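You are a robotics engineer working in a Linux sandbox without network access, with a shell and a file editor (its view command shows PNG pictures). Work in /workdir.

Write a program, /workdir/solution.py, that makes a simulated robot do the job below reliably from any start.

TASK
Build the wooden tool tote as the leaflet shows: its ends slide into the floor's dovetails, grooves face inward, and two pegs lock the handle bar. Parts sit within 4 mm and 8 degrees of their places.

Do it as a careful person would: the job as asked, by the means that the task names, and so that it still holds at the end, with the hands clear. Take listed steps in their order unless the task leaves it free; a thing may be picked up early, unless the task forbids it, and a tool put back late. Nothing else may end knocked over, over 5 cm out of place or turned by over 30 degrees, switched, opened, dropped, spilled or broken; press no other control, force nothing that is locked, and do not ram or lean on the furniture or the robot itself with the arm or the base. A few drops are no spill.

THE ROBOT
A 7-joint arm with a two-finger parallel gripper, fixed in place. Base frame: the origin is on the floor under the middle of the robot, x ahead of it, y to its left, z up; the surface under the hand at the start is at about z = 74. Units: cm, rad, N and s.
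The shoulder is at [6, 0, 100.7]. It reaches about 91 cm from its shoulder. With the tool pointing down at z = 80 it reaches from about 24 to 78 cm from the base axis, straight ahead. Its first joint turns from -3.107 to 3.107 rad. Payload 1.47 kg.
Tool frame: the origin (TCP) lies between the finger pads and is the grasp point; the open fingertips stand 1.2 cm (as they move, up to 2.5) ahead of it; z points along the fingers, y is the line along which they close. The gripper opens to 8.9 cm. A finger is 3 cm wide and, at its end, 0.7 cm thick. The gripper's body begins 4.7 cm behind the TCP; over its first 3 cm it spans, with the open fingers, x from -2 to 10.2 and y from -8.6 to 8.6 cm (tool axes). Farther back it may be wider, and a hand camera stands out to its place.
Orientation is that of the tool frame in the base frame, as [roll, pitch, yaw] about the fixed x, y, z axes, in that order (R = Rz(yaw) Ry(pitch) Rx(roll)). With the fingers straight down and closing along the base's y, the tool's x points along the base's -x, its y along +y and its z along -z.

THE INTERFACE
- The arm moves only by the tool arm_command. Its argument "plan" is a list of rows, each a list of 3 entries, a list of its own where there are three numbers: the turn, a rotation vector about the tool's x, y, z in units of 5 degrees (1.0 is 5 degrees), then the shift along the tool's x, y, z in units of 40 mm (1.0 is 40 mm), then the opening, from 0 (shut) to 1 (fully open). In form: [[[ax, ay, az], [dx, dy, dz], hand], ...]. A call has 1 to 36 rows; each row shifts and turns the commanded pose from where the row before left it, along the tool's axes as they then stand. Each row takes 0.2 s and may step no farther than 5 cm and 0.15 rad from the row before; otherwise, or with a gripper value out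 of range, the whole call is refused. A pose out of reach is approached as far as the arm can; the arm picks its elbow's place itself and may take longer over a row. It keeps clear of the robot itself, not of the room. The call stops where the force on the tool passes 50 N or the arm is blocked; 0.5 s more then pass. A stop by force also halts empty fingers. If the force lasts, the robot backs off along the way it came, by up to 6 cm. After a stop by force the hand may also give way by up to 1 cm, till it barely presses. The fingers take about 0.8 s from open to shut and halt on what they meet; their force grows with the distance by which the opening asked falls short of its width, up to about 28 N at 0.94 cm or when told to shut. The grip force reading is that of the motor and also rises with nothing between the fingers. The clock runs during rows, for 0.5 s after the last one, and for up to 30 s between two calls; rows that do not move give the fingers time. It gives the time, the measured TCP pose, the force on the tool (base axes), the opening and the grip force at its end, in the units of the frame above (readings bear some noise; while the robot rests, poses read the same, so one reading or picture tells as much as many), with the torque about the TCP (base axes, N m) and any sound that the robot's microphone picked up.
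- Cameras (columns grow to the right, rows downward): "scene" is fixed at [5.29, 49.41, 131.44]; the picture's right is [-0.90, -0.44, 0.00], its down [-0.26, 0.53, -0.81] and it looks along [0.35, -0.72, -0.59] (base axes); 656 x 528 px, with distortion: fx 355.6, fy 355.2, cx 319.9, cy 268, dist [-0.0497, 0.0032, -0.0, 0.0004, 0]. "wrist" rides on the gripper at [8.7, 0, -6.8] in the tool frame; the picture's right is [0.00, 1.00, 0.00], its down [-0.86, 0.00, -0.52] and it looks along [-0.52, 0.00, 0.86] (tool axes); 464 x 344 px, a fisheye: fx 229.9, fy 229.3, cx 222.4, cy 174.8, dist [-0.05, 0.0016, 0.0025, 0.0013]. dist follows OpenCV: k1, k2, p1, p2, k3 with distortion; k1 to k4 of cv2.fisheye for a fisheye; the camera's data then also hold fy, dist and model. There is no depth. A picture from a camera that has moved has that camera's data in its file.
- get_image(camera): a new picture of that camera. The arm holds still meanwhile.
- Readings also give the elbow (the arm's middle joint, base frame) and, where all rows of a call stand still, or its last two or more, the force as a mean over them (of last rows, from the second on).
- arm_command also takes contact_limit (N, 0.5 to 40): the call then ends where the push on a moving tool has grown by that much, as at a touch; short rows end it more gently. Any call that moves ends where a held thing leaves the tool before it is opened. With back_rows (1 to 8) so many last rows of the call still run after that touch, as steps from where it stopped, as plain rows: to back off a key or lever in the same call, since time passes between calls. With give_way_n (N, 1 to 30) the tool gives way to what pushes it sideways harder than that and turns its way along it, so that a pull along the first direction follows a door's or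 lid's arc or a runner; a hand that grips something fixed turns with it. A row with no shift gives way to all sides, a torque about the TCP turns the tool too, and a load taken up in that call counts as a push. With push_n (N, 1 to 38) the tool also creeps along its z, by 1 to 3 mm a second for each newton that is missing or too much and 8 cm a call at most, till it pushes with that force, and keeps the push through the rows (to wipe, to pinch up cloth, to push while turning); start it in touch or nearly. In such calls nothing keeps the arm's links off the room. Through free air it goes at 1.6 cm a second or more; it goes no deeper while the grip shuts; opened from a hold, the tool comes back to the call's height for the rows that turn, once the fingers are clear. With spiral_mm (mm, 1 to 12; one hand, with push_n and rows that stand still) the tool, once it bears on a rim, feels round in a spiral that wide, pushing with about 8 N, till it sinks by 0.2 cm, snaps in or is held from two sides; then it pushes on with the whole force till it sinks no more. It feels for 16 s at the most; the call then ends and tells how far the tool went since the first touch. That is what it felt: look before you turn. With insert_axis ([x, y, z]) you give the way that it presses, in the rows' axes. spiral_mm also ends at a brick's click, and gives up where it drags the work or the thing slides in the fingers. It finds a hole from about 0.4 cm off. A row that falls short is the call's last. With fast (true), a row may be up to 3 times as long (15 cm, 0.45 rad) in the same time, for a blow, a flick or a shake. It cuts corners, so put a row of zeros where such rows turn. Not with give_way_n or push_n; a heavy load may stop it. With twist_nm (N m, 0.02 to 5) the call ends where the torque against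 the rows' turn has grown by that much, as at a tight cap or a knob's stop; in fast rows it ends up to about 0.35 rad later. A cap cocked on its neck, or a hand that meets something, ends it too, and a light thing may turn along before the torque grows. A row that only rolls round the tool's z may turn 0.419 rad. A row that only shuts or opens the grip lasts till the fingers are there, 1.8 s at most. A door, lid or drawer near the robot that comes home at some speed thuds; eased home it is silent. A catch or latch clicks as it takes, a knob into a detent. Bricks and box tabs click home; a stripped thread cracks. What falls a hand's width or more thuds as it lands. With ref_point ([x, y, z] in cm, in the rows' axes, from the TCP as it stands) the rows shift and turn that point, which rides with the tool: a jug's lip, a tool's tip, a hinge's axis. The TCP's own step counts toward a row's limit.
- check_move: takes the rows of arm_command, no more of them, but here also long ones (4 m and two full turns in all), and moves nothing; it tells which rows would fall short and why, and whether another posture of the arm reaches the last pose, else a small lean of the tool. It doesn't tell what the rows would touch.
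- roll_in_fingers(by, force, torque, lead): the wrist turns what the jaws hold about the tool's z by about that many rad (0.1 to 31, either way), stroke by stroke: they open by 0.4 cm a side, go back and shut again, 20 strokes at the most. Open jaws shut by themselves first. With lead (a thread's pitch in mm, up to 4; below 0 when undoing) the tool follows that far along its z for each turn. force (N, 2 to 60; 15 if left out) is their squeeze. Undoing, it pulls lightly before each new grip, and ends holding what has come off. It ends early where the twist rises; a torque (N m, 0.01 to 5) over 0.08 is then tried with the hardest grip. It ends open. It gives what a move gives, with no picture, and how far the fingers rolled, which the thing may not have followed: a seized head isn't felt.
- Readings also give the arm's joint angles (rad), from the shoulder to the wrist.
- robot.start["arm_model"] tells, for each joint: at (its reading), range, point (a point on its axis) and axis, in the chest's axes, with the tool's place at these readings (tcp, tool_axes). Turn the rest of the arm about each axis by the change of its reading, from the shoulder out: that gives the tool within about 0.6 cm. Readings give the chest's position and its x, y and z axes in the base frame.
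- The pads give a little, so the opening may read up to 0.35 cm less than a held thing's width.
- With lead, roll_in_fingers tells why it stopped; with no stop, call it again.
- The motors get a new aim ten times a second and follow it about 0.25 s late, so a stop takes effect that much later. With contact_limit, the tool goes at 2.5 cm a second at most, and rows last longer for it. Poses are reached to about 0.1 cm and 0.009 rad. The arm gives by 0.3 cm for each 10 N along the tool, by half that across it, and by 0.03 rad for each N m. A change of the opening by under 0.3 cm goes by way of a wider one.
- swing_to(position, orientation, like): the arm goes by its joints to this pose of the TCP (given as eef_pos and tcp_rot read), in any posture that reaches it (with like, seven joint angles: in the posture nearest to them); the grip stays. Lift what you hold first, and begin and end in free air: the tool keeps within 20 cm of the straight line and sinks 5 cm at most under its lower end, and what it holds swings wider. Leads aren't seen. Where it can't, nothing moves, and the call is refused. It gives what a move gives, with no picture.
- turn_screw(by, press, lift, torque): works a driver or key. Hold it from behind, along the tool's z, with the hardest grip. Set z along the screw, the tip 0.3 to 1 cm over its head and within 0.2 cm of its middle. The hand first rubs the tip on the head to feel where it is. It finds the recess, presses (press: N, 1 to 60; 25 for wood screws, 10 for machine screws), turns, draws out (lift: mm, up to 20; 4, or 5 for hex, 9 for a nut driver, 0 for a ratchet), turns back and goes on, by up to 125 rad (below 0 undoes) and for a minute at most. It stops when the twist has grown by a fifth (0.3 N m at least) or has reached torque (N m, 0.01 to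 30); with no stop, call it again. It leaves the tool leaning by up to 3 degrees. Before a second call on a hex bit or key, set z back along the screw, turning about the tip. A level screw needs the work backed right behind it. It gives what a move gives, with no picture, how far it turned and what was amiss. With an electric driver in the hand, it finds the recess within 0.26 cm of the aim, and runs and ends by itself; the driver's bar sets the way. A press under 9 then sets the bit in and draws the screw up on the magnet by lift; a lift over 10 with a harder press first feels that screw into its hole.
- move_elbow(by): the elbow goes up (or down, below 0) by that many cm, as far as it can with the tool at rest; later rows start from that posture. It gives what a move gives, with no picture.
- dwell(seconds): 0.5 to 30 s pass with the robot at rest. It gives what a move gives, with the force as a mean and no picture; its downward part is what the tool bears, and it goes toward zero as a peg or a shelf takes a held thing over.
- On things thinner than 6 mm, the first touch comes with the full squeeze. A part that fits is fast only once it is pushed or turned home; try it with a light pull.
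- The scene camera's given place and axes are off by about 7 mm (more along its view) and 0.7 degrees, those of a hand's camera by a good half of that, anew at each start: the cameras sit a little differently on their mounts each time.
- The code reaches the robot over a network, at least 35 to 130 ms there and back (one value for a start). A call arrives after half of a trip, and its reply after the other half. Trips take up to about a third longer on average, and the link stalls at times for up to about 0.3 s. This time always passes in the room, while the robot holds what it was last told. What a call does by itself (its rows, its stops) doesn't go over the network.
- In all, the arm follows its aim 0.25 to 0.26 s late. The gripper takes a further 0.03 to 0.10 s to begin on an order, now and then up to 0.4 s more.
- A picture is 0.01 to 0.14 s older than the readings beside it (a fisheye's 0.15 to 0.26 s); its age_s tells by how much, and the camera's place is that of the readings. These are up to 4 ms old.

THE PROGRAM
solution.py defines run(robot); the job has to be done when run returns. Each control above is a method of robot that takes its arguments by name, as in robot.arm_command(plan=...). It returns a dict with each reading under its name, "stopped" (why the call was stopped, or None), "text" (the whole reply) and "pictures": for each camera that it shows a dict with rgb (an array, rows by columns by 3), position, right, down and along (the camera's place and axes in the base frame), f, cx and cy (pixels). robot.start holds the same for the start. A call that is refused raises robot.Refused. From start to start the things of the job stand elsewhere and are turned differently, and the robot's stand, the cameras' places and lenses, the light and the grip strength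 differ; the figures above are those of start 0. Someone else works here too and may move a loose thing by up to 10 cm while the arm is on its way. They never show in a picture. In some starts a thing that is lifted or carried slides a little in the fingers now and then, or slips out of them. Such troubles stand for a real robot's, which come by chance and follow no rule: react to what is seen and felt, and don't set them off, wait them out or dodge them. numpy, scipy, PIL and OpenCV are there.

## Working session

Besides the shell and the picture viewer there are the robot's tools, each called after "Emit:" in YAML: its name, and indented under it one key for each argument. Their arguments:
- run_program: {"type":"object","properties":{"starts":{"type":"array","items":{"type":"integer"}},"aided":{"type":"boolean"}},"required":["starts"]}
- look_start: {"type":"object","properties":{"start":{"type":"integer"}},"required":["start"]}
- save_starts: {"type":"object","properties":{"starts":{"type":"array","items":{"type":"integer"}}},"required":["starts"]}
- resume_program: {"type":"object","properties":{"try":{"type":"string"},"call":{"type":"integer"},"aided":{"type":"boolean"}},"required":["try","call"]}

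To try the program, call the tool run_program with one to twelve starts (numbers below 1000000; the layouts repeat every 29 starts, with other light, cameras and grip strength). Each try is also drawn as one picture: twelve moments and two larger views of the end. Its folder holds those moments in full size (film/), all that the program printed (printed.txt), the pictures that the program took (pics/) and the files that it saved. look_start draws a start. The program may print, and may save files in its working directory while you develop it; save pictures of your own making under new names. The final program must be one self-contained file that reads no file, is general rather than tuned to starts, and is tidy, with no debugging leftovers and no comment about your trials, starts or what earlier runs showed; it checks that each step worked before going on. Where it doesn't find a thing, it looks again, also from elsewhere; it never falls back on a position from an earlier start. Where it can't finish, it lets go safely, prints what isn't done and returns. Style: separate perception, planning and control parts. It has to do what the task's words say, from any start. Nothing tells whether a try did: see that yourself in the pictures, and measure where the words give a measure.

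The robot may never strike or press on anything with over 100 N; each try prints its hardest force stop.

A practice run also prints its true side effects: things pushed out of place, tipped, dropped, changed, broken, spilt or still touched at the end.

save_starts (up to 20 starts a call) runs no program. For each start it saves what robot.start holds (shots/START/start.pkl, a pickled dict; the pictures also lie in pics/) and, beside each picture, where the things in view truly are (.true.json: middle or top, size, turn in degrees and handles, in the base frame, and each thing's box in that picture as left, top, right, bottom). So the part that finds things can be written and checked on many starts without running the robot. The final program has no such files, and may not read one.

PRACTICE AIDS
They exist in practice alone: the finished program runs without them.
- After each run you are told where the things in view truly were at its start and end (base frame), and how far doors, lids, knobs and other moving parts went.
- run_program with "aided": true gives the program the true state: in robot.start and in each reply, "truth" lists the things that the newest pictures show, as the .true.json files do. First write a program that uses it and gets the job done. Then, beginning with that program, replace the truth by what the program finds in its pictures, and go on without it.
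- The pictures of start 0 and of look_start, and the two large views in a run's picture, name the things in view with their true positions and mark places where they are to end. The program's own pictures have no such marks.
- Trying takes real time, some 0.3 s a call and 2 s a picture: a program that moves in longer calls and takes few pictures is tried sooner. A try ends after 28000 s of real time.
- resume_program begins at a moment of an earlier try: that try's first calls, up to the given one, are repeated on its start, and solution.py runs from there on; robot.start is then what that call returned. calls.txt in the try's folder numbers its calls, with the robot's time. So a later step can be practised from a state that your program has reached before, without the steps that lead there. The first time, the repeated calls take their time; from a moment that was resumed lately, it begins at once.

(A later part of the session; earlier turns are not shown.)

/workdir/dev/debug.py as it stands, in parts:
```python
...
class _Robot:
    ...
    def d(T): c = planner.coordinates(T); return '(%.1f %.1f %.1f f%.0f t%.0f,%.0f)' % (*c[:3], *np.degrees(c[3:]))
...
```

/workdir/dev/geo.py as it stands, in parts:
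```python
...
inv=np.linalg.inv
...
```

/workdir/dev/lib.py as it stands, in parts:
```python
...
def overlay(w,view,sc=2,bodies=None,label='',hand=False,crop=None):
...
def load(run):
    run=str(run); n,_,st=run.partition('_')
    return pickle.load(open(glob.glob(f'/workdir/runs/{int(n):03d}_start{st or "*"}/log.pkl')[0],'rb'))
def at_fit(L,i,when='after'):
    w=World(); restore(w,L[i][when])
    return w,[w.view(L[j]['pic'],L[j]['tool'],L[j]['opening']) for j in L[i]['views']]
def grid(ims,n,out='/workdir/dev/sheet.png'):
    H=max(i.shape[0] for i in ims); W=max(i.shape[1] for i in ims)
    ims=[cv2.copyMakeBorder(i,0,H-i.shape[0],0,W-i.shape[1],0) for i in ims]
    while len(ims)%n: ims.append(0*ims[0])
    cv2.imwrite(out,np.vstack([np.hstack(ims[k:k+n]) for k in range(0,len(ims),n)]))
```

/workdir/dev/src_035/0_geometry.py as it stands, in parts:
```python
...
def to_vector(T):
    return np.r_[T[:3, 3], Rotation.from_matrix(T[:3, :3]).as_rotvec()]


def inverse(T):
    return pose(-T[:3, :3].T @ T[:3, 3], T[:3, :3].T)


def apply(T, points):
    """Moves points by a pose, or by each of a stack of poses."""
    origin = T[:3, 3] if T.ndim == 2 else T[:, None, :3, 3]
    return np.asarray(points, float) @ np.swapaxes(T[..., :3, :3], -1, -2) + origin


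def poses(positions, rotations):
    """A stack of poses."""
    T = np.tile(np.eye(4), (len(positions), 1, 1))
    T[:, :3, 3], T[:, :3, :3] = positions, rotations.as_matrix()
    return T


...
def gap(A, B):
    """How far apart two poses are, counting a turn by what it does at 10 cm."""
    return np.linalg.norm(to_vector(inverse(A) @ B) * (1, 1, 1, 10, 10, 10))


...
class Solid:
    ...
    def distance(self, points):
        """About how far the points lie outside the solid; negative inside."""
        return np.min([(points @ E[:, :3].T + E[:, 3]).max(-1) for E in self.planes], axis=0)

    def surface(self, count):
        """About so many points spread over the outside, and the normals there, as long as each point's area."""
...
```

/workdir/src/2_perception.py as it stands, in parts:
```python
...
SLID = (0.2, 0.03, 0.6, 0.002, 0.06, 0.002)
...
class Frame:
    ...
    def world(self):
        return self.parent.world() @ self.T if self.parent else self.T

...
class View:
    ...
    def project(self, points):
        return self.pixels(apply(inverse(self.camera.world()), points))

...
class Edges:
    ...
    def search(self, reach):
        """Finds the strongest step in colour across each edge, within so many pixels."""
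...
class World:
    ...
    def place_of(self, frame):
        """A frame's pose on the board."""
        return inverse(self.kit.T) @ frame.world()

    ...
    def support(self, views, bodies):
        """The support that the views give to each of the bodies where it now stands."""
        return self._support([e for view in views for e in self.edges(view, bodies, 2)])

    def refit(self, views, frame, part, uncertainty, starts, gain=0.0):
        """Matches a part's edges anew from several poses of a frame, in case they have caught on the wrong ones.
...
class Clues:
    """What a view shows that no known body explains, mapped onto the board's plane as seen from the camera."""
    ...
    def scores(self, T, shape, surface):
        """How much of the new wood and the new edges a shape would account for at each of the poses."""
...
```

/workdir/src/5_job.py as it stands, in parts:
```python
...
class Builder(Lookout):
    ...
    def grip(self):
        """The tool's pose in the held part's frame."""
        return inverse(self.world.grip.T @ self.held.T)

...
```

```bash
cd /workdir; grep -n 'DROP\|^Trouble\|\*\* search\|choose' runs/036_start4/out.txt | cut -c1-150 | head -24; sed -n '/DROP second end/,/choose first side/p' runs/036_start4/out.txt | tr -s ' ' | grep 'fit#\|choose\|Trouble\|TOUCH' | sed 's/kit\[[^]]*\]//' | cut -c1-190 | head -50
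```

```text
22:** choose first end exact  w1.2 (-20.0 -7.0 11.6 f90 t0,-0) -> (11.5 -0.0 12.6 f90 t0,-0) checks 1 0.4s
29:** search DROP first end [ 9.8 -8.9 11.3]
64:** choose first end exact entered w1.2 (11.4 -0.3 12.5 f90 t-0,-0) -> (11.5 0.0 12.6 f90 t0,-0) checks 1 0.2s
81:** choose second end exact  w1.2 (-26.8 -7.0 11.6 f90 t0,0) -> (-11.5 0.0 12.6 f90 t0,0) checks 1 0.3s
88:** search DROP second end [-13.7  -8.9  11.3]
119:Trouble with the second end: it does not go in.
124:** search#75 second end True mid [-12.17   -7.281   8.764] up [ 0.015 -0.413  0.91 ] head 178 s0.94 b327  8s
125:** choose second end exact  w1.2 (-12.2 -8.8 12.8 f88 t1,-9) -> (-11.5 0.4 12.5 f90 t-0,15) checks 1 0.3s
157:** choose first side exact  w1.0 (29.1 -6.2 6.7 f0 t-0,0) -> (2.2 5.5 7.1 f-1 t-0,0) checks 1 0.9s
186:** choose second side exact  w1.0 (29.1 -12.6 6.7 f-0 t-0,0) -> (2.1 -5.5 7.1 f0 t-0,-0) checks 1 0.4s
223:** choose first divider exact  w0.8 (-22.5 5.4 5.7 f90 t0,-30) -> (5.4 -3.1 7.6 f90 t-0,-30) checks 1 0.8s
249:Trouble with the first divider: it does not go in.
261:** search#155 first divider True mid [-22.438   8.659   2.835] up [ 0. -0. -1.] head 180 s0.95 b98  6s
262:** choose first divider exact  w0.8 (-22.4 5.5 5.7 f90 t0,-30) -> (5.3 -3.2 7.6 f90 t0,-30) checks 1 0.7s
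288:** choose second divider exact  w0.8 (-30.0 5.7 5.8 f90 t0,-15) -> (-0.4 -2.9 7.7 f89 t-0,-15) checks 1 0.9s
304:** choose third divider exact  w0.8 (-33.5 -10.2 5.7 f90 t0,-30) -> (-5.9 -3.3 7.6 f88 t-0,-30) checks 1 0.6s
325:** choose first end exact entered w1.2 (11.8 -0.3 12.6 f90 t1,-1) -> (11.5 0.0 12.6 f90 t-0,-0) checks 1 0.2s
338:** choose handle bar exact  w2.0 (3.0 11.8 4.5 f180 t-0,0) -> (14.5 0.0 15.1 f180 t0,0) checks 1 0.5s
345:Trouble with the handle bar: it slipped in the fingers.
350:** search#203 handle bar True mid [ 5.894 11.657  2.2  ] up [ 0. -0. -1.] head 0 s0.97 b288  10s
351:** choose handle bar exact  w2.0 (8.9 11.7 4.6 f180 t-0,0) -> (14.5 0.1 15.3 f180 t0,0) checks 1 0.4s
393:Trouble with the handle bar: it does not go into the window.
407:** search#231 handle bar True mid [-0.09  11.767  2.2  ] up [0. 0. 1.] head -0 s0.96 b298  14s
408:** choose handle bar exact  w2.0 (2.9 11.8 4.6 f180 t-0,0) -> (14.5 -0.1 15.2 f180 t-0,0) checks 1 0.5s
 fit#58 check_hold  grip[ -0.01 0.01 0.01 | -1 4 0] second end [ -2.98 -8.32 3.37 | -2 -1 2] s0.57 b-33 floor s0.98 fit s0.96 LOW second end 0.57 -33
 93 180.1 _att<carry n13 at [-11.51 -10.47 16.42] e[ -0.00 0.09 1.84 | -7 3 1] F [-0.1 1.2 -0.7] M [ 0.02 -0.02 -0.01] w 1.21 co=4 stopped in row 5: TOUCH 
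 fit#61 check_hold  grip[ -0.24 0.01 0.55 | -4 -194 1] second end [ -0.05 -10.72 3.33 | -8 1 2] s0.72 b21 floor s0.92 fit s0.96
 97 184.5 _att<line_up n12 at [-11.52 -10.48 16.41] e[ -0.04 -0.09 2.70 | 11 4 2] F [-0.6 -0.1 -0.6] M [-0.06 -0.02 0.02] w 1.21 co=4 stopped in row 2: TOUCH 
 fit#64 check_hold  grip[ -0.47 -0.01 1.05 | -7 -181 1] second end [ -0.06 -10.64 2.78 | 10 2 2] s0.78 b46 floor s0.93 fit s0.97
101 188.9 _att<line_up n11 at [-11.45 -10.52 16.4 ] e[ 0.02 -0.10 2.12 | 6 1 2] F [-0.3 0.6 -1.2] M [0.02 0.02 0.02] w 1.21 co=4 stopped in row 3: TOUCH 
 fit#67 check_hold  grip[ -0.64 -0.02 1.60 | -9 -188 1] second end [ -0.03 -10.79 2.24 | 5 2 2] s0.79 b45 floor s0.93 fit s0.97
105 193.4 _att<line_up n11 at [-11.51 -10.46 16.4 ] e[ -0.05 0.45 2.20 | -31 0 2] F [0.6 0.7 0.7] M [ 0.01 0.04 -0.03] w 1.21 co=4 stopped in row 2: TOUCH 
106 194.6 _att<slide n36 at [-11.54 -10.44 16.3 ] e[ -0.08 -6.57 2.10 | -28 -2 2] F [-0.2 0.1 -1.6] M [0. 0.03 0.02] w 1.21 co=5 stopped in row 3: TOUCH 
107 197.0 _att<feel_to n22 at [-11.54 -10.49 16.28] e[ -0.08 0.62 2.03 | -5 -1 4] F [ 0.1 -0.3 0.6] M [ 0.04 0.01 -0. ] w 1.21 co=10 stopped in row 9: TOUCH 
 fit#70 check_hold  grip[ -0.47 -0.02 1.53 | -10 -225 1] second end [ -0.03 -10.69 2.16 | -6 -1 3] s0.74 b30 floor s0.94 fit s0.97
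111 201.9 _att<slide n36 at [-11.52 -10.14 16.14] e[ -0.06 -6.59 1.77 | 14 -3 -0] F [-0.1 0.4 -0.9] M [-0.06 -0.04 0.03] w 1.21 co=7 stopped in row 4: TOUCH 
113 218.0 _att<join n31 at [-11.46 -6. 16.65] e[ -0.01 4.27 0.88 | -54 39 -13] F [-0.9 -2.3 1.2] M [-0.16 0.05 0. ] w 1.21 co=12 stopped in row 14: TOUCH 
Trouble with the second end: it does not go in.
 fit#74 take_stock  floor s0.94 fit s0.96 LOW first end 0.56 -39 LOW second end 0.33 -317
** choose second end exact w1.2 (-12.2 -8.8 12.8 f88 t1,-9) -> (-11.5 0.4 12.5 f90 t-0,15) checks 1 0.3s
 fit#77 inspect  second end [ -0.67 -4.25 0.99 | 427 7 -28] s0.98 b159 floor s0.97 fit s0.97
 fit#80 check_hold  grip[ 0.03 -0.01 -0.04 | 0 6 -1] second end [ 0.03 -10.81 1.43 | -3 2 5] s0.94 b110 floor s0.98 fit s0.96
135 268.1 _att<slide n36 at [-11.44 -4.55 12.47] e[ 0.05 -2.08 -0.06 | -3 3 -4] F [-0.3 0.6 -1.6] M [ 0.05 0.06 -0. ] w 1.23 co=5 stopped in row 31: TOUCH 
 fit#83 check_hold  grip[ 0.01 -0.01 -0.05 | 0 5 -0] second end [ 0.04 -5.06 0.04 | 3 -1 -0] s0.97 b119 floor s0.98 fit s0.97
139 273.5 _att<slide n19 at [-11.59 -4.48 12.52] e[ -0.10 -4.42 0.02 | -11 -6 1] F [ 0.3 -1. -1.1] M [ 0.06 0.04 -0.01] w 1.23 co=7 stopped in row 5: TOUCH 
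 fit#86 check_hold  grip[ 0.02 -0.01 -0.05 | -1 5 0] second end [ 0.04 -4.99 0.06 | 4 -1 1] s0.95 b114 floor s0.98 fit s0.97
143 279.2 _att<slide n19 at [-11.62 -4.47 12.53] e[ -0.12 -4.26 0.20 | -33 -6 7] F [-0.2 -1.6 -2.2] M [ 0.07 0.03 -0.05] w 1.23 co=9 stopped in row 5: TOUCH 
 fit#89 check_hold  grip[ 0.11 -0.00 -0.25 | -0 -22 0] second end [ 0.02 -5.19 0.20 | 0 -1 2] s0.96 b118 floor s0.98 fit s0.96
 fit#91 fit_end  grip[ 0.12 0.00 -0.23 | 1 -25 -0] second end [ -0.00 -0.51 0.06 | -7 1 2] s0.98 b122 floor s0.98 fit s0.96
 fit#94 inspect  second end [ 0.05 0.02 -0.00 | -6 -2 3] s0.97 b150 floor s0.94 fit s0.96
** choose first side exact w1.0 (29.1 -6.2 6.7 f0 t-0,0) -> (2.2 5.5 7.1 f-1 t-0,0) checks 1 0.9s
```

```bash
cd /workdir; grep -n 'DROP\|^Trouble\|\*\* search\|choose' runs/036_start27/out.txt | cut -c1-150 | head -40
```

```text
22:** choose first end exact  w1.2 (-20.0 -7.0 11.6 f90 t0,-0) -> (11.5 -0.0 12.6 f90 t0,-0) checks 1 0.4s
29:** search DROP first end [-8.1 -6.9 12. ]
59:** choose second end exact  w1.2 (-26.8 -7.0 11.6 f90 t0,-0) -> (-11.5 -0.0 12.6 f90 t0,-0) checks 1 0.4s
77:** choose first side exact  w1.0 (29.0 -6.3 6.7 f0 t-0,0) -> (2.0 5.4 7.1 f-1 t0,-0) checks 1 0.9s
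84:Trouble with the first side: it slipped in the fingers.
89:** search#56 first side True mid [27.233 -3.417  3.6  ] up [-0.  0.  1.] head -180 s0.95 b276  12s
90:** choose first side exact  w1.0 (29.2 -3.4 6.7 f0 t-0,-0) -> (1.9 5.2 7.1 f-2 t0,-0) checks 1 0.7s
128:** choose first side exact entered w1.0 (-2.4 5.8 7.0 f180 t0,0) -> (-2.0 5.7 7.1 f180 t0,0) checks 1 0.2s
135:** choose second side exact  w1.0 (29.0 -12.5 6.7 f0 t-0,0) -> (1.8 -5.9 7.1 f-2 t-0,-0) checks 1 0.4s
142:** search DROP second side [ 6.1 -9.5 14.7]
145:Trouble with the second side: it slipped in the fingers.
150:** search#91 second side True mid [ 6.152 -9.361  3.6  ] up [ 0. -0.  1.] head 1 s0.97 b230  12s
151:** choose second side exact  w1.0 (4.2 -9.4 6.7 f181 t0,0) -> (-2.1 -5.7 7.1 f179 t0,-0) checks 1 0.4s
195:** choose first divider exact  w0.8 (-22.5 5.4 5.7 f270 t-0,30) -> (5.5 3.0 7.6 f90 t0,30) checks 1 1.0s
212:** choose second divider exact  w0.8 (-30.0 8.5 5.9 f90 t0,-0) -> (0.1 -0.1 7.8 f89 t0,0) checks 1 1.0s
219:** search DROP second divider [-16.1   7.1  11.4]
222:Trouble with the second divider: it slipped in the fingers.
227:** search#135 second divider True mid [-16.036   7.055   2.835] up [-0. -0. -1.] head 180 s0.98 b148  9s
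228:** choose second divider exact  w0.8 (-16.0 7.1 5.9 f90 t-0,0) -> (0.0 -0.1 7.8 f89 t0,0) checks 1 0.8s
244:** choose third divider exact  w0.8 (-33.5 -10.1 5.7 f90 t0,-30) -> (-5.5 -3.2 7.6 f89 t0,-30) checks 1 0.7s
260:** choose first end exact entered w1.2 (11.5 -0.4 12.5 f89 t-1,-0) -> (11.5 0.0 12.6 f90 t-0,0) checks 1 0.2s
263:Trouble with the first end: it is not where it should be.
268:** search#158 first end True mid [19.481 -0.407  1.68 ] up [-0.989 -0.007 -0.146] head 180 s0.94 b304  10s
269:** choose first end exact  None checks 0 0.1s
270:** choose first end stow  w5.7 (15.8 -7.8 3.2 f82 t10,-59) -> (-20.9 -7.0 14.5 f180 t-0,30) checks 1 1.0s
288:** choose first end exact  w1.2 (-19.9 0.1 8.0 f90 t-0,30) -> (11.5 -1.1 11.9 f90 t0,-60) checks 1 1.0s
309:Trouble with the first end: it does not go in.
314:** search#178 first end False mid [ 3.946  3.966 13.154] up [ 0.449 -0.324  0.832] head 90 s0.53 b-88  7s
319:** search#183 first end False mid [-20.373  -7.295   7.224] up [ 0.012 -0.013  1.   ] head -6 s0.25 b-256  18s
324:** search#188 first end False mid [-31.889  17.646  20.3  ] up [ 0.6   -0.038  0.799] head 170 s0.32 b-10  25s
325:Trouble with the first end: it is not to be found.
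330:** search#193 first end True mid [ 4.731  4.53  12.026] up [0.453 0.831 0.324] head 90 s0.82 b135  9s
331:** choose first end exact  w1.2 (8.4 3.6 13.9 f190 t-29,-36) -> (11.5 0.7 12.4 f90 t0,30) checks 1 0.5s
338:Trouble with the first end: the fingers did not get hold of it.
343:** search#200 first end False mid [12.617 16.376  6.675] up [-0.396  0.734 -0.552] head -91 s0.62 b-23  10s
348:** search#205 first end False mid [ 7.283 14.196  8.345] up [-0.435  0.074  0.898] head -91 s0.34 b-230  19s
353:** search#210 first end False mid [-26.979  -7.498   8.107] up [0.026 0.01  1.   ] head -12 s0.20 b-464  28s
354:Trouble with the first end: it is not to be found.
359:** search#215 first end False mid [ 7.399 15.919  8.029] up [ 0.39  -0.915 -0.107] head 89 s0.59 b-61  10s
364:** search#220 first end False mid [-20.198  -7.28    7.234] up [0.009 0.025 1.   ] head -4 s0.24 b-380  19s
```

```bash
cd /workdir; sed -n '29,58p;260,263p' runs/036_start27/out.txt | tr -s ' ' | sed 's/kit\[[^]]*\]//' | cut -c1-200; echo; sed -n '29,80p' runs/036_start4/out.txt | tr -s ' ' | sed 's/kit\[[^]]*\]//' | grep -v refit | cut -c1-200
```

```text
** search DROP first end [-8.1 -6.9 12. ]
 27 53.5 _att<carry n8 at [-8.17 -6.91 16.38] e[ -0.19 0.09 -0.23 | -0 -2 2] F [-0.1 -1.1 0.2] M [-0.02 -0.02 -0.01] w 1.87 
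 28 54.8 _att<carry n1 at [-8.17 -6.91 16.38] e[ -0.19 0.09 -0.23 | -0 -2 2] F [ 0.5 -0.4 -0.2] M [0. 0. 0.01] w 1.18 
 29 56.0 _att<back_off n3 at [-9.11 -6.94 16.49] e[ -0.13 0.06 -0.12 | 2 -2 4] F [-0.9 0.9 -0.4] M [ 0.01 -0.02 0.01] w 1.18 
 fit#25 check_hold  grip[ -0.02 -0.05 0.04 | 1 0 -1] first end [ 10.89 0.04 4.86 | 1 -4 6] s0.39 b-105 floor s0.97 fit s0.94 LOW first end 0.39 -105
 ** refit first end [ -0.36 -0.00 2.61 | 0 -34 0] s0.55 b-34 2.0s
 ** slide first end TAKEN truth off [-0.03 -1.57 -1.13] foot/top [-2.53 0.34]
 33 61.9 _att<carry n8 at [-8.96 -6.94 19.62] e[ 0.10 0.05 0.05 | 1 -1 1] F [ 0.3 -0.1 -1.1] M [0. 0. 0.01] w 1.18 co=8 
 34 72.4 _att<carry n28 at [ 11.51 -10.4 19.28] e[ -0.04 0.03 -0.13 | -3 6 -1] F [ 0.6 0.5 -1.3] M [ 0.01 0. -0. ] w 1.18 co=4 
 35 75.8 _att<carry n14 at [ 11.68 -10.38 16.57] e[ 0.13 0.05 -0.08 | -3 6 -1] F [-0.5 0.4 -1.4] M [ 0.04 -0.01 0.01] w 1.18 co=4 
 fit#28 check_hold  grip[ -0.37 -0.06 2.66 | 0 -34 -1] first end [ 0.08 -10.74 1.42 | -3 2 -2] s0.55 b-36 floor s0.98 fit s0.94 LOW first end 0.55 -36
 ** refit first end [ -0.43 0.03 3.35 | -0 170 1] s0.62 b-10 2.6s
 ** slide first end TAKEN truth off [-0.07 -1.84 2.08] foot/top [0.98 3.53]
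 38 82.5 _att<line_up n15 at [11.52 -7.49 18.41] e[ -0.02 0.02 0.00 | -1 1 -3] F [ 0.1 -0. -1.7] M [0.01 0. 0.01] w 1.18 co=4 
 fit#31 check_hold  grip[ -0.92 -0.03 5.99 | -0 135 -0] first end [ 0.01 -9.22 0.07 | -1 -1 -4] s0.49 b-51 floor s0.99 fit s0.93 LOW first end 0.49 -51
 ** refit first end [ -0.23 0.00 0.04 | 0 68 0] s0.58 b-25 2.7s
 ** slide first end TAKEN truth off [-0.07 -1.55 2.46] foot/top [1.8 3.16]
 41 88.4 _att<line_up n10 at [11.48 -6.42 18.28] e[ -0.05 -0.11 -0.03 | 1 1 -0] F [-1.4 -0.3 -1.6] M [ 0.04 -0.01 0.03] w 1.18 co=4 
 fit#34 check_hold  grip[ -1.15 -0.02 6.07 | -0 203 0] first end [ -0.01 -8.74 0.08 | 0 -2 -0] s0.57 b-27 floor s0.99 fit s0.94 LOW first end 0.57 -27
 ** refit first end [ 0.04 0.00 1.09 | 0 129 -0] s0.62 b-13 2.8s
 ** slide first end no truth off [-0.04 -1.37 2.55] foot/top [2.1 2.99]
 44 92.5 _att<line_up n1 at [11.64 -6.44 18.26] e[ 0.12 -0.05 -0.04 | 1 0 0] F [ 0.6 -0.3 -1.9] M [ 0.04 0.02 -0.01] w 1.18 co=4 
 45 99.3 _att<slide n31 at [11.5 1.91 18.28] e[ -0.03 -0.04 -0.02 | 1 0 0] F [ 1.3 -0.3 -1.4] M [ 0.05 -0.04 0.01] w 1.18 co=5 
 fit#36 fit_end  grip[ -1.15 -0.01 6.07 | -0 202 0] first end [ 0.03 -0.43 0.06 | -0 -2 0] s0.75 b21 floor s0.98 fit s0.93
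 47 102.1 _att<feel_to n9 at [11.58 2.16 18.35] e[ 0.07 -0.17 0.04 | 0 0 0] F [ 0.4 0.8 -1.5] M [ 0.04 -0.04 0.04] w 1.18 co=8 
 48 103.5 _att<ease_home n4 at [11.55 2.46 18.38] e[ 0.05 -0.04 0.07 | 0 0 0] F [ 0.6 -0.3 -1.1] M [ 0.01 -0.01 -0.02] w 1.18 co=6 
 49 104.7 _att<ease_home n3 at [11.58 2.29 18.41] e[ 0.08 -0.07 0.10 | 0 0 0] F [ 0.7 0.6 -1.6] M [ 0.04 0.02 -0.02] w 1.18 co=6 
 50 107.0 _att<let_go n5 at [11.42 2.28 20.42] e[ -0.09 -0.09 0.11 | 0 0 0] F [ 0.4 -0.2 -0.6] M [ 0.01 -0.04 -0. ] w 2.45 
 fit#39 inspect  first end [ 0.17 -0.54 -0.00 | 4 -3 -7] s0.63 b-9 floor s0.98 fit s0.93
 ** refit first end [ -0.01 0.42 -0.00 | -2 1 -0] s0.66 b2 0.1s
** choose first end exact entered w1.2 (11.5 -0.4 12.5 f89 t-1,-0) -> (11.5 0.0 12.6 f90 t-0,0) checks 1 0.2s
260 665.8 _att<hover n11 at [11.67 -0.36 19.53] e[ 0.27 0.03 -0.02 | 5 1 2] F [-0.3 -0.3 -0.7] M [-0.01 0.01 0.01] w 2.46 
 fit#153 inspect  first end [ 0.20 -0.68 -0.15 | -0 14 -4] s0.50 b-33 floor s0.43 fit s0.80 LOW first end 0.50 -33
Trouble with the first end: it is not where it should be.

** search DROP first end [ 9.8 -8.9 11.3]
 27 60.7 _att<carry n8 at [ 9.78 -8.74 15.78] e[ 0.03 0.11 0.07 | 1 0 -1] F [-0.3 -0.3 0.1] M [-0.01 0.04 -0.01] w 1.96 
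 28 61.8 _att<carry n1 at [ 9.78 -8.74 15.78] e[ 0.03 0.11 0.07 | 1 0 -1] F [-0.1 -0.3 -0.4] M [-0.01 -0.02 0.02] w 1.20 
 29 63.0 _att<back_off n3 at [ 9.27 -8.14 15.87] e[ 0.10 0.09 0.16 | -3 -3 -2] F [ 1.1 -2.5 4.2] M [-0.16 -0.1 -0.02] w 1.20 
 fit#25 check_hold  grip[ -0.04 -0.04 -0.03 | -0 -1 -0] first end [ -2.25 -8.23 3.42 | -5 -3 -1] s0.51 b-64 floor s0.98 fit s0.94 LOW first end 0.51 -64
 ** slide first end TAKEN truth off [ 0.07 -0.46 -2.81] foot/top [-3.59 -1.82]
 33 68.9 _att<carry n7 at [ 9.2 -8.19 17.71] e[ -0.01 -0.01 -0.12 | 3 3 1] F [ 0.6 -0.6 -0.9] M [ 0.01 -0.01 0.04] w 1.20 co=8 
 34 72.5 _att<carry n13 at [ 11.52 -10.1 17.25] e[ -0.01 0.04 -0.09 | 1 1 1] F [ 0.6 0.4 -1.7] M [0.01 0.01 0.03] w 1.20 co=4 
 35 74.1 _att<carry n12 at [ 11.5 -10.05 16.26] e[ -0.03 0.09 1.67 | 4 1 -0] F [-0.1 1.3 0.6] M [ 0.01 -0.02 -0. ] w 1.20 co=4 stopped in row 5: TOUCH 
 fit#28 check_hold  grip[ -0.68 -0.04 0.51 | -1 -137 -0] first end [ -0.04 -10.64 3.15 | 2 2 -0] s0.68 b10 floor s0.96 fit s0.95
 ** slide first end TAKEN truth off [ 0.06 0.11 -2.62] foot/top [-4.4 -0.7]
 39 79.0 _att<line_up n12 at [ 11.59 -10.1 16.21] e[ 0.04 -0.24 2.70 | 14 2 -1] F [-0.4 -0. 0.5] M [-0.04 0.04 0.03] w 1.20 co=4 stopped in row 3: TOUCH 
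 fit#31 check_hold  grip[ -0.90 -0.04 0.80 | -3 -124 -0] first end [ 0.02 -10.69 2.78 | 13 1 -0] s0.75 b39 floor s0.95 fit s0.94
 ** slide first end no truth off [ 0.05 0.07 -2.57] foot/top [-4.36 -0.75]
 43 83.9 _att<line_up n12 at [ 11.57 -10.06 16.17] e[ 0.03 -0.17 2.68 | 12 0 -0] F [ 0.6 -0.9 -0. ] M [-0.04 -0.04 0. ] w 1.20 co=4 stopped in row 3: TOUCH 
 44 85.0 _att<slide n36 at [11.58 -9.96 16.11] e[ 0.05 -6.28 2.62 | 2 0 1] F [-0.6 -0.3 -2.1] M [-0.01 0.02 0. ] w 1.20 co=5 stopped in row 3: TOUCH 
 45 87.5 _att<feel_to n26 at [11.5 -9.92 16.05] e[ -0.03 0.31 2.51 | 11 -1 1] F [-0.4 0.4 0.1] M [ 0.1 -0.07 -0.02] w 1.20 co=10 stopped in row 9: TOUCH 
 fit#34 check_hold  grip[ -0.90 -0.05 0.81 | -3 -124 -0] first end [ -0.02 -10.92 2.63 | -4 1 1] s0.64 b-10 floor s0.96 fit s0.94
 ** slide first end TAKEN truth off [ 0.02 0.35 -0.02] foot/top [-1.53 1.6 ]
 49 96.5 _att<slide n36 at [11.45 -6.4 16.3 ] e[ -0.08 -4.58 0.28 | -13 2 0] F [-0.6 0.3 -1.2] M [ 0.02 -0.01 0.01] w 1.20 co=7 stopped in row 22: TOUCH 
 50 98.1 _att<feel_to n5 at [11.42 -6.94 16.31] e[ -0.11 -0.04 0.24 | -13 2 0] F [ 0.4 0.1 -1.2] M [ 0.01 0.01 -0.02] w 1.20 co=10 
 fit#37 check_hold  grip[ -1.72 -0.02 3.23 | -3 -130 -0] first end [ -0.13 -8.40 0.39 | -14 1 1] s0.72 b18 floor s0.97 fit s0.93
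 ** slide first end TAKEN truth off [ 0.06 -0.49 0.58] foot/top [-0.17 1.37]
 53 107.9 _att<slide n30 at [11.48 1.14 16.39] e[ -0.04 0.01 0.06 | 0 -1 0] F [-0.4 0.3 -0.3] M [-0. 0.03 0.01] w 1.20 co=9 
 fit#39 fit_end  grip[ -2.01 -0.03 3.56 | -3 -95 -1] first end [ -0.06 -0.52 0.16 | -1 1 2] s0.64 b-3 floor s0.98 fit s0.91
 55 111.0 _att<feel_to n11 at [11.44 1.78 16.41] e[ -0.10 0.12 0.08 | -3 -3 1] F [ 0.1 -0.7 1.7] M [-0.06 -0.07 -0.04] w 1.20 co=8 
 56 112.0 _att<ease_home n2 at [11.43 1.77 16.41] e[ -0.11 0.18 0.08 | -1 -2 1] F [ 1.1 -0.6 1.8] M [-0.07 -0.08 0. ] w 1.20 co=6 
 57 112.9 _att<ease_home n2 at [11.43 1.66 16.4 ] e[ -0.11 0.16 0.07 | 1 -2 3] F [0.6 2.5 2.9] M [-0.02 0.02 -0.01] w 1.20 co=6 
 58 115.1 _att<let_go n7 at [11.45 1.57 20.33] e[ -0.09 0.08 0.00 | 1 -2 3] F [ 0.1 0.6 -0. ] M [-0.01 -0.01 -0.03] w 2.53 
 fit#42 inspect  first end [ -0.05 -0.30 0.00 | 4 -2 4] s0.81 b67 floor s0.98 fit s0.94
** choose first end exact entered w1.2 (11.4 -0.3 12.5 f90 t-0,-0) -> (11.5 0.0 12.6 f90 t0,-0) checks 1 0.2s
 62 117.4 _att<hover n3 at [11.41 -0.29 19.48] e[ -0.01 0.04 -0.03 | 1 2 -3] F [-0.1 -0.6 0.2] M [-0.01 0.02 -0.03] w 2.53 
 fit#44 inspect  first end [ -0.02 -0.51 0.00 | 4 -1 8] s0.77 b38 floor s0.94 fit s0.91
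 64 122.1 _att<pick n19 at [11.45 -0.5 12.53] e[ -0.01 0.05 0.02 | -6 -3 0] F [0.3 0. 0.4] M [ 0.01 -0.01 0.04] w 2.53 co=5 
 65 123.3 _att<set_opening n1 at [11.43 -0.51 12.51] e[ -0.02 0.04 -0.00 | -6 -1 0] F [-0.1 -0.2 -0.5] M [0.02 0.04 0.01] w 1.20 
 fit#47 check_hold  grip[ -0.07 0.01 -0.00 | 1 6 -0] first end [ -0.03 -0.54 -0.03 | 3 -1 10] s0.71 b19 floor s0.98 fit s0.93
 ** slide first end TAKEN truth off [-0.01 0.1 0.15] foot/top [0.34 0.13]
 68 127.9 _att<line_up n7 at [11.49 -0.52 12.48] e[ -0.01 0.33 0.65 | -27 3 5] F [ 0.2 -0.4 0.1] M [ 0. -0.01 0. ] w 1.20 co=4 stopped in row 3: TOUCH 
 fit#50 check_hold  grip[ -0.42 0.00 -0.78 | 4 -29 -1] first end [ -0.07 -1.19 0.77 | -20 2 6] s0.92 b105 floor s0.98 fit s0.94
 ** slide first end no truth off [-0.01 0.08 0.22] foot/top [0.26 0.13]
 72 133.4 _att<line_up n7 at [11.49 -0.51 12.45] e[ -0.01 0.23 0.63 | -3 1 2] F [-0.1 -0.1 -0.1] M [ 0.04 -0.04 -0. ] w 1.20 co=4 stopped in row 4: TOUCH 
 73 139.3 _att<feel_to n24 at [11.57 0.48 12.43] e[ 0.07 0.04 0.61 | 17 3 -7] F [ 0.6 0.1 -0.4] M [-0. -0.01 -0.04] w 1.20 co=8 stopped in row 24: TOUCH 
 74 140.9 _att<ease_home n5 at [11.57 0.26 12.42] e[ 0.00 -0.00 -0.01 | -0 -2 -0] F [ 0.4 -0.4 0.2] M [ 0.02 -0.04 -0.02] w 1.20 co=6 
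 75 143.7 _att<let_go n10 at [11.58 0.21 20.38] e[ 0.04 -0.05 -0.05 | -0 -2 -0] F [-0. 0.3 -0.2] M [-0.01 0.01 0. ] w 2.54 
 fit#53 inspect  first end [ 0.18 -0.09 0.00 | 16 -5 -0] s0.86 b88 floor s0.94 fit s0.94
```

```bash
cd /workdir/dev; cat > t_stat.py <<'E'
import glob,re,collections,numpy as np
H=collections.defaultdict(list); I=collections.defaultdict(list); FL=[]
for f in sorted(glob.glob('/workdir/runs/0[23]*_start*/out.txt')):
    run=f.split('/')[3]
    if not 26<=int(run[:3])<=30: continue
    L=open(f).read().split('\n')
    for i,l in enumerate(L):
        m=re.search(r'fit#(\d+) (check_hold|inspect) .*?((?:first|second|third|handle) (\w+)) \[([^]]*)\] s([\d.]+) b(-?\d+)',l)
        if not m: continue
        s,b=float(m[6]),int(m[7]); taken=False
        for k in (1,2):
            r=re.search(r'\*\* refit '+m[3]+r' \[([^]]*)\] s([\d.]+) b(-?\d+)',L[i+k]) if i+k<len(L) else None
            if r and (m[2]=='inspect' or any('TAKEN' in x for x in L[i+1:i+3])): s,b=float(r[2]),int(r[3]); taken=r[1]
        if m[2]=='check_hold': H[m[4]].append((s,b,run,m[1],taken))
        else: I[m[4],'seated' if 'let_go' in L[i-1] or 'press' in L[i-1] else 'pre'].append((s,b,run,m[1],taken))
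for name,D in (('hold',H),('inspect',I)):
    for k,v in D.items():
        v.sort(key=lambda x:x[0]); print(name,k,len(v),'p5 %.2f'%np.percentile([x[0] for x in v],5),[(x[0],x[1],x[2][1:3]+'_'+x[2][9:]+':'+x[3]) for x in v[:5]])
for k,v in H.items(): print(k,[re.sub(' +',' ',x[4]) for x in v if x[4]][:14])
E
python3 t_stat.py | cut -c1-520
```

```text
hold end 135 p5 0.92 [(0.79, 56, '26_109:25'), (0.84, 55, '26_100:35'), (0.84, 80, '26_108:25'), (0.88, 79, '26_108:35'), (0.9, 83, '30_164:39')]
hold side 361 p5 0.92 [(0.66, 0, '29_163:51'), (0.81, 56, '29_162:45'), (0.84, 57, '29_162:48'), (0.87, 83, '26_103:46'), (0.88, 93, '29_159:59')]
hold divider 208 p5 0.87 [(0.69, 8, '30_191:141'), (0.7, 8, '30_191:144'), (0.72, 12, '30_191:138'), (0.76, 26, '26_109:89'), (0.82, 41, '28_128:97')]
hold bar 366 p5 0.86 [(0.8, 48, '29_162:125'), (0.82, 47, '28_128:125'), (0.82, 43, '30_187:128'), (0.84, 59, '27_121:125'), (0.84, 53, '28_124:117')]
hold peg 135 p5 0.76 [(0.52, -7, '28_132:190'), (0.67, 4, '26_107:197'), (0.71, 9, '26_107:151'), (0.72, 9, '28_128:148'), (0.73, 9, '26_107:148')]
inspect ('end', 'pre') 139 p5 0.87 [(0.68, 5, '30_190:86'), (0.84, 46, '27_113:32'), (0.85, 49, '29_162:94'), (0.85, 24, '30_190:79'), (0.86, 51, '27_114:22')]
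inspect ('end', 'seated') 127 p5 0.87 [(0.78, 42, '26_109:30'), (0.8, 49, '26_108:30'), (0.81, 45, '26_108:40'), (0.85, 56, '26_109:40'), (0.85, 49, '29_162:40')]
inspect ('side', 'pre') 121 p5 0.94 [(0.9, 90, '29_163:61'), (0.92, 100, '27_115:42'), (0.92, 98, '28_123:42'), (0.93, 100, '29_138:42'), (0.93, 100, '30_164:46')]
inspect ('side', 'seated') 118 p5 0.94 [(0.91, 79, '26_103:55'), (0.92, 125, '28_123:54'), (0.93, 81, '26_110:54'), (0.93, 111, '29_162:54'), (0.93, 116, '29_163:73')]
inspect ('divider', 'pre') 183 p5 0.78 [(0.65, 2, '28_131:70'), (0.67, 5, '30_191:70'), (0.73, 14, '27_118:70'), (0.74, 19, '29_158:108'), (0.74, 19, '30_191:108')]
inspect ('divider', 'seated') 177 p5 0.76 [(0.59, -11, '26_102:92'), (0.62, -5, '29_137:84'), (0.62, -1, '29_161:93'), (0.66, 2, '26_103:93'), (0.67, 6, '28_130:84')]
inspect ('bar', 'pre') 127 p5 0.88 [(0.86, 76, '27_114:108'), (0.86, 76, '29_137:108'), (0.87, 79, '26_102:108'), (0.87, 82, '26_103:125'), (0.87, 83, '27_122:108')]
inspect ('bar', 'seated') 123 p5 0.89 [(0.4, -110, '30_193:126'), (0.7, 20, '29_162:128'), (0.87, 98, '28_128:28'), (0.88, 79, '28_132:128'), (0.88, 83, '30_187:131')]
inspect ('peg', 'pre') 142 p5 0.82 [(0.64, 2, '26_107:145'), (0.7, 8, '26_107:173'), (0.76, 15, '29_159:144'), (0.78, 17, '26_107:158'), (0.81, 15, '28_132:187')]
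inspect ('peg', 'seated') 133 p5 0.65 [(0.53, -6, '26_109:136'), (0.58, -1, '26_111:136'), (0.6, -1, '26_109:128'), (0.6, -2, '30_186:150'), (0.63, 1, '27_116:128')]
end [' -0.43 0.01 4.21 | -1 -22 0', ' -0.05 0.02 1.26 | 2 9 -0', ' -0.00 -0.00 0.59 | 0 0 -0', ' 0.04 0.01 0.56 | 1 -18 -0', ' 0.04 -0.00 0.47 | -0 -14 0', ' -0.03 0.02 0.73 | 1 1 -0', ' -0.05 -0.00 0.55 | 0 5 0']
side [' -0.07 0.00 0.21 | 0 30 0', ' -0.08 -0.01 0.25 | 0 31 1', ' 0.22 0.01 2.01 | -0 -13 3', ' -0.12 0.01 0.86 | 0 131 -0', ' 0.00 0.01 0.20 | -0 39 -1', ' -0.12 0.00 0.47 | -0 52 -1', ' -0.17 -0.02 0.55 | -0 65 -0', ' -0.10 -0.01 0.32 | -0 40 0', ' -0.07 0.03 0.21 | 0 -88 3', ' -0.12 0.01 0.47 | -0 58 -1', ' -0.07 -0.00 0.34 | -1 47 1', ' -0.11 0.01 0.34 | 0 32 0', ' -0.00 -0.00 0.25 | 0 22 0', ' 0.04 -0.02 1.15 | -0 -2 -1']
divider [' -0.03 -0.00 -0.15 | 0 68 -0', ' 0.04 0.00 -0.20 | -0 97 0', ' -0.02 0.00 -0.87 | 0 130 -0', ' -0.11 0.02 -0.21 | -0 230 1', ' -0.25 0.00 0.75 | -0 47 0', ' -0.38 0.01 -0.36 | -0 286 0', ' -0.63 -0.00 1.51 | -0 -257 -0', ' -0.40 -0.02 0.76 | 0 -52 -0', ' 0.05 0.00 -0.05 | 0 34 0', ' -0.43 0.01 0.72 | -0 -62 0', ' -0.05 -0.00 -0.09 | 0 36 -0', ' 0.21 0.01 0.03 | -0 -151 0', ' -0.19 -0.00 -0.06 | -0 175 0', ' -0.19 0.01 0.11 | -0 66 0']
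bar [' -0.10 0.01 0.10 | -0 46 -0', ' 0.09 -0.00 0.30 | 0 39 1', ' -0.14 0.00 0.16 | -0 66 -0', ' -0.07 0.01 0.40 | 0 17 0', ' -0.02 -0.07 0.10 | -0 -69 -3']
peg [' 0.10 -0.02 0.73 | 0 177 -0', ' -0.10 -0.00 0.26 | -0 -83 -0', ' 0.04 0.00 0.89 | -0 -27 0', ' 0.20 0.00 -0.18 | -0 157 -0', ' -0.08 0.00 0.31 | 0 -12 0', ' 0.21 0.01 0.09 | -0 -118 0', ' 0.13 -0.00 0.13 | 0 -46 -0']
```

```bash
cd /workdir/dev; grep -h '_att<slide' ../runs/02[6-9]_*/out.txt ../runs/030_*/out.txt | grep -o 'co=[0-9.]*' | sort | uniq -c; grep -c '_att<slide.*co=1[0-9]' ../runs/02[6-9]_*/out.txt ../runs/030_*/out.txt | grep -v ':0'
cat > t_wide.py <<'E'
from lib import *
import sys
def wide(w,views,part):
    w.missing.add(part); clues=[Clues(w,v) for v in views]; w.missing.discard(part)
    w.tool.T=views[0].tool
    x,z,angle=np.mgrid[-5:5.1:0.3,-5:5.1:0.3,-0.7:0.71:0.05].reshape(3,-1)
    turns=Rotation.from_rotvec(np.outer(angle,(0,1,0)))
    grips=poses(turns.apply(np.c_[x,0*x,z]),turns)@w.grip.T
    pad=apply(np.linalg.inv(grips@part.T),[(0,0,1)])[:,0]
    grips=grips[part.shape.distance(pad)<1]
    T=w.place_of(w.tool)@grips@part.T; surf=part.shape.surface(100)
    sc=np.concatenate([sum(c.scores(b,part.shape,surf) for c in clues) for b in np.array_split(T,20)])
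    starts=[]
    for g in grips[np.argsort(-sc)[:300]]:
        if len(starts)<25 and all(gap(g,o)>0.7 for o in starts): starts.append(g)
    return w.refit(views,w.grip,part,SLID,starts,0.05),len(grips)
def err(w,part,L,i):
    tr=L[L[i]['views'][-1]].get('truth')
    if not tr: return ''
    w.tool.T=L[L[i]['views'][0]]['tool']
    mid=apply(part.world(),part.shape.middle); t=min(tr,key=lambda t:np.linalg.norm(t['centre']-mid)); zs=apply(part.world(),part.shape.corners)[:,2]
    return 'truth off %s foot/top %s'%(np.round(w.kit.T[:3,:3].T@(t['centre']-mid),2),np.round(np.array(t['foot_top_z'])-(zs.min(),zs.max()),2))
if __name__=='__main__':
  for a in sys.argv[1:]:
    run,ids=a.split(':'); L=load(run)
    for i in map(int,ids.split(',')):
        w,V=at_fit(L,i); p=[p for p in w.parts.values() if p.parent is w.grip][0]
        s0=w.support(V,[p])[p]; t=time.time(); s,n=wide(w,V,p)
        print(run,i,p.name,'%.2f %.0f -> %.2f %.0f'%(*s0,*s),np.round(to_vector(w.grip.T),2),err(w,p,L,i),n,'%.1fs'%(time.time()-t))
E
python3 t_wide.py 36_27:25,28 36_4:25,28,58,61 30_191:138,141 29_163:51 26_109:25,89 28_132:190
```

```text
36_27 25 first end 0.39 -104 -> 0.96 103 [-3.22 -0.01  3.98  0.    0.27 -0.  ] truth off [-0.07 -0.06  0.04] foot/top [-0.54  1.22] 28257 3.9s
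36_27 28 first end 0.55 -34 -> 0.93 97 [-3.2  -0.01  4.02 -0.    0.27 -0.  ] truth off [-0.06 -0.05  0.04] foot/top [-0.69  1.41] 19503 3.3s
36_4 25 first end 0.49 -73 -> 0.94 91 [-2.56 -0.02  3.63 -0.    0.2   0.  ] truth off [ 0.04 -0.04  0.26] foot/top [-0.32  1.18] 28512 3.8s
36_4 28 first end 0.69 13 -> 0.93 88 [-2.64 -0.04  3.93 -0.    0.2   0.  ] truth off [0.06 0.02 0.47] foot/top [-0.27  2.05] 25571 3.4s
36_4 58 second end 0.57 -32 -> 0.88 65 [-2.45  0.02  4.01 -0.    0.23  0.  ] truth off [0.09 0.09 0.64] foot/top [0.12 1.54] 28295 3.9s
36_4 61 second end 0.73 23 -> 0.95 87 [-2.32  0.01  3.57 -0.    0.21  0.  ] truth off [ 0.07 -0.03  0.15] foot/top [-0.65  1.94] 25843 3.8s
30_191 138 second divider 0.63 -1 -> 0.75 19 [-2.04  0.02 -4.45  0.    0.65  0.  ]  24880 3.2s
30_191 141 second divider 0.60 -5 -> 0.87 40 [-2.82  0.01  0.24  0.    1.37  0.  ]  25351 3.3s
29_163 51 first side 0.64 -7 -> 0.85 73 [ 0.47  0.01  1.12  0.   -0.01 -0.  ]  22011 3.8s
26_109 25 first end 0.78 56 -> 0.86 87 [ 0.16 -0.02 -0.28 -0.   -0.01  0.  ]  28186 3.8s
26_109 89 third divider 0.77 30 -> 0.77 30 [-0.08 -0.   -0.08 -0.   -0.   -0.  ]  20623 3.1s
28_132 190 second peg 0.61 -1 -> 0.85 16 [ 0.03 -0.01  0.24  0.    0.03  0.  ]  8019 2.4s
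```

```bash
cd /workdir/dev; grep -h ' slide<' ../runs/02[6-9]_*/out.txt ../runs/030_*/out.txt | grep -o 'co=[0-9.]*' | sort | uniq -c | tr '\n' ' '; grep -c ' slide<.*co=1[0-9]' ../runs/02[6-9]_*/out.txt ../runs/030_*/out.txt | grep -v ':0'
cat > t_wide2.py <<'E'
from t_wide import *
ims=[]
for run,i in (('30_191',138),('30_191',141)):
    L=load(run); w,V=at_fit(L,i); p=[p for p in w.parts.values() if p.parent is w.grip][0]
    print(np.round(to_vector(w.grip.T),2),np.round(inverse(p.T)[:3,3],2))
    for k in range(2):
        for v in V:
            w.tool.T=v.tool; c=v.project(apply(p.world(),[p.shape.middle]))[0] if k==0 else C[v.fisheye]
            if k==0: C=globals().setdefault('CC',{}); C[v.fisheye]=c
            r=110 if v.fisheye else 55; sc=320/(2*r)
            x0=int(np.clip(c[0]-r,0,v.size[0]-2*r)); y0=int(np.clip(c[1]-r,0,v.size[1]-2*r))
            ims.append(overlay(w,v,sc,[p],crop=(x0,x0+2*r,y0,y0+2*r),label=f'{i} {k}'))
        wide(w,V,p)
grid(ims,4)
E
python3 t_wide2.py; sed -n '/fit#13[0-9] .*second divider/,/fit#150/p' ../runs/030_start191/out.txt | tr -s ' ' | sed 's/kit\[[^]]*\]//' | cut -c1-180 | head -30
```

```text
      4 co=10.0       1 co=12.0       1 co=14.0       1 co=16.0       1 co=18.0       1 co=20.0       1 co=22.0       1 co=24.0     734 co=4.0     222 co=5      15 co=6.0      18 co=7       5 co=8.0       1 co=9 ../runs/029_start135/out.txt:1
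../runs/029_start140/out.txt:2
../runs/030_start191/out.txt:5
[-1.69  0.01 -0.44  0.    0.77  0.  ] [-0.   -0.65  5.69]
[-1.8   0.01 -0.61  0.    0.87  0.  ] [-0.   -0.65  5.69]
 fit#132 check_hold  grip[ -0.67 -0.02 0.46 | 1 353 0] second divider [ -0.03 0.30 3.70 | -24 4 -0] s0.62 b-3 floor s0.84 fit s0.96
 ** refit second divider [ -0.38 0.01 -0.36 | -0 286 0] s0.91 b56 1.8s
 ** slide second divider TAKEN 
221 607.6 slide<fit_from_above n24 at [-0.03 0.53 10.76] e[ -0.12 -0.18 3.05 | 133 2 -4] F [0.2 0.9 0.6] M [0.01 0.03 0. ] w 0.80 co=16.0 stopped in row 11: TOUCH 
222 614.2 feel_to<slide n30 at [-0.09 0.69 11.24] e[ -0.17 -0.01 0.15 | 1 1 6] F [ 0.8 -0.5 4.3] M [ 0.21 -0.01 -0.04] w 0.80 co=10 
 fit#135 check_hold  grip[ -1.16 -0.01 0.26 | 1 640 1] second divider [ -0.07 0.19 3.64 | 2 2 5] s0.64 b0 floor s0.71 fit s0.97
 ** refit second divider [ -0.02 0.00 -0.87 | 0 130 -0] s0.89 b44 1.2s
 ** slide second divider TAKEN 
225 619.4 slide<fit_from_above n18 at [-0.09 1.32 8.76] e[ -0.17 0.26 2.00 | 18 3 0] F [0.6 0.4 2.9] M [ 0.01 -0.01 -0.04] w 0.80 co=18.0 stopped in row 14: TOUCH 
226 621.0 feel_to<slide n5 at [-0.01 1.14 9.05] e[ -0.09 0.08 -0.05 | 3 -2 0] F [0.1 0.3 0.1] M [0.01 0.01 0. ] w 0.80 co=10 
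 fit#138 check_hold  grip[ -1.69 0.01 -0.44 | 1 770 1] second divider [ 0.05 0.32 2.38 | 4 -1 -1] s0.63 b-1 floor s0.57 fit s0.94
 ** refit second divider [ 0.04 0.00 -0.20 | -0 97 0] s0.72 b12 1.5s
 ** slide second divider TAKEN 
229 624.9 slide<fit_from_above n12 at [-0.04 1.29 8.9 ] e[ -0.10 0.27 2.48 | 72 0 -3] F [ 0.8 -2.1 2.1] M [ 0.06 0.01 -0.01] w 0.80 co=20.0 stopped in row 6: TOUCH 
230 629.5 feel_to<slide n20 at [-0.04 1.31 9.2 ] e[ -0.10 0.29 0.10 | -10 -2 -8] F [ 0.7 -1.8 3.7] M [ 0.18 -0.03 -0. ] w 0.80 co=10 
 fit#141 check_hold  grip[ -1.80 0.01 -0.61 | 1 867 1] second divider [ -0.03 0.39 2.89 | -10 -0 -8] s0.63 b-0 floor s0.48 fit s0.91
 ** refit second divider [ -0.03 -0.00 -0.15 | 0 68 -0] s0.69 b8 1.7s
 ** slide second divider TAKEN 
233 633.7 slide<fit_from_above n13 at [-0.1 1.57 9.19] e[ -0.17 0.54 2.99 | 63 4 -4] F [-0.5 -2.6 4.6] M [ 0.14 -0.03 -0.01] w 0.80 co=22.0 stopped in row 7: TOUCH 
234 637.1 feel_to<slide n14 at [0.06 1.47 9.45] e[ -0.01 0.44 -0.05 | 3 11 -4] F [-0.6 0.3 1.5] M [ 0.05 -0.02 -0. ] w 0.80 co=10 
 fit#144 check_hold  grip[ -1.94 -0.00 -0.68 | 1 935 1] second divider [ 0.06 0.62 3.34 | 4 12 -5] s0.70 b8 floor s0.62 fit s0.89
237 641.5 slide<fit_from_above n14 at [-0.13 1.96 9.35] e[ -0.20 0.93 3.16 | 52 8 -4] F [-0.1 -1.9 5.9] M [ 0.21 -0.01 -0.04] w 0.80 co=24.0 stopped in row 8: TOUCH 
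238 644.7 join<advance n13 at [ 0.2 1.05 12.27] e[ 0.13 0.03 -0.32 | -9 2 -2] F [-0.5 0.2 -0.2] M [0.04 0. 0.01] w 0.80 co=12 
Trouble with the second divider: it does not go in.
239 646.9 put_away<install n20 at [0.26 1.1 9.85] e[ 0.20 0.08 5.19 | -9 2 -2] F [-0.3 -0.7 -0.2] M [0.04 0. 0.02] w 0.80 co=3 stopped in row 8: TOUCH 
240 649.3 let_go<put_away n8 at [ 0.23 1.07 15.86] e[ 0.15 0.05 0.00 | -9 2 -2] F [ 0.4 0.3 -0.3] M [-0.01 0.02 -0.03] w 2.08 
242 653.4 hover<look_from n17 at [11.32 -1.73 23.04] e[ 0.06 0.03 0.04 | -0 1 -0] F [-0.1 0.8 -0.1] M [-0.04 -0.06 -0.03] w 2.08 
245 656.4 hover<look_from n11 at [ 0.27 -6.73 23.02] e[ 0.01 0.03 0.02 | -2 2 -2] F [0.4 0.9 0. ] M [-0.01 0.03 0. ] w 2.08 
248 659.3 hover<look_from n11 at [-10.79 -1.79 23.02] e[ -0.05 -0.03 0.02 | -3 -1 5] F [ 0.4 -0.1 0.3] M [ 0. -0.03 -0.01] w 2.08 
 fit#148 take_stock  floor s0.91 fit s0.93
```

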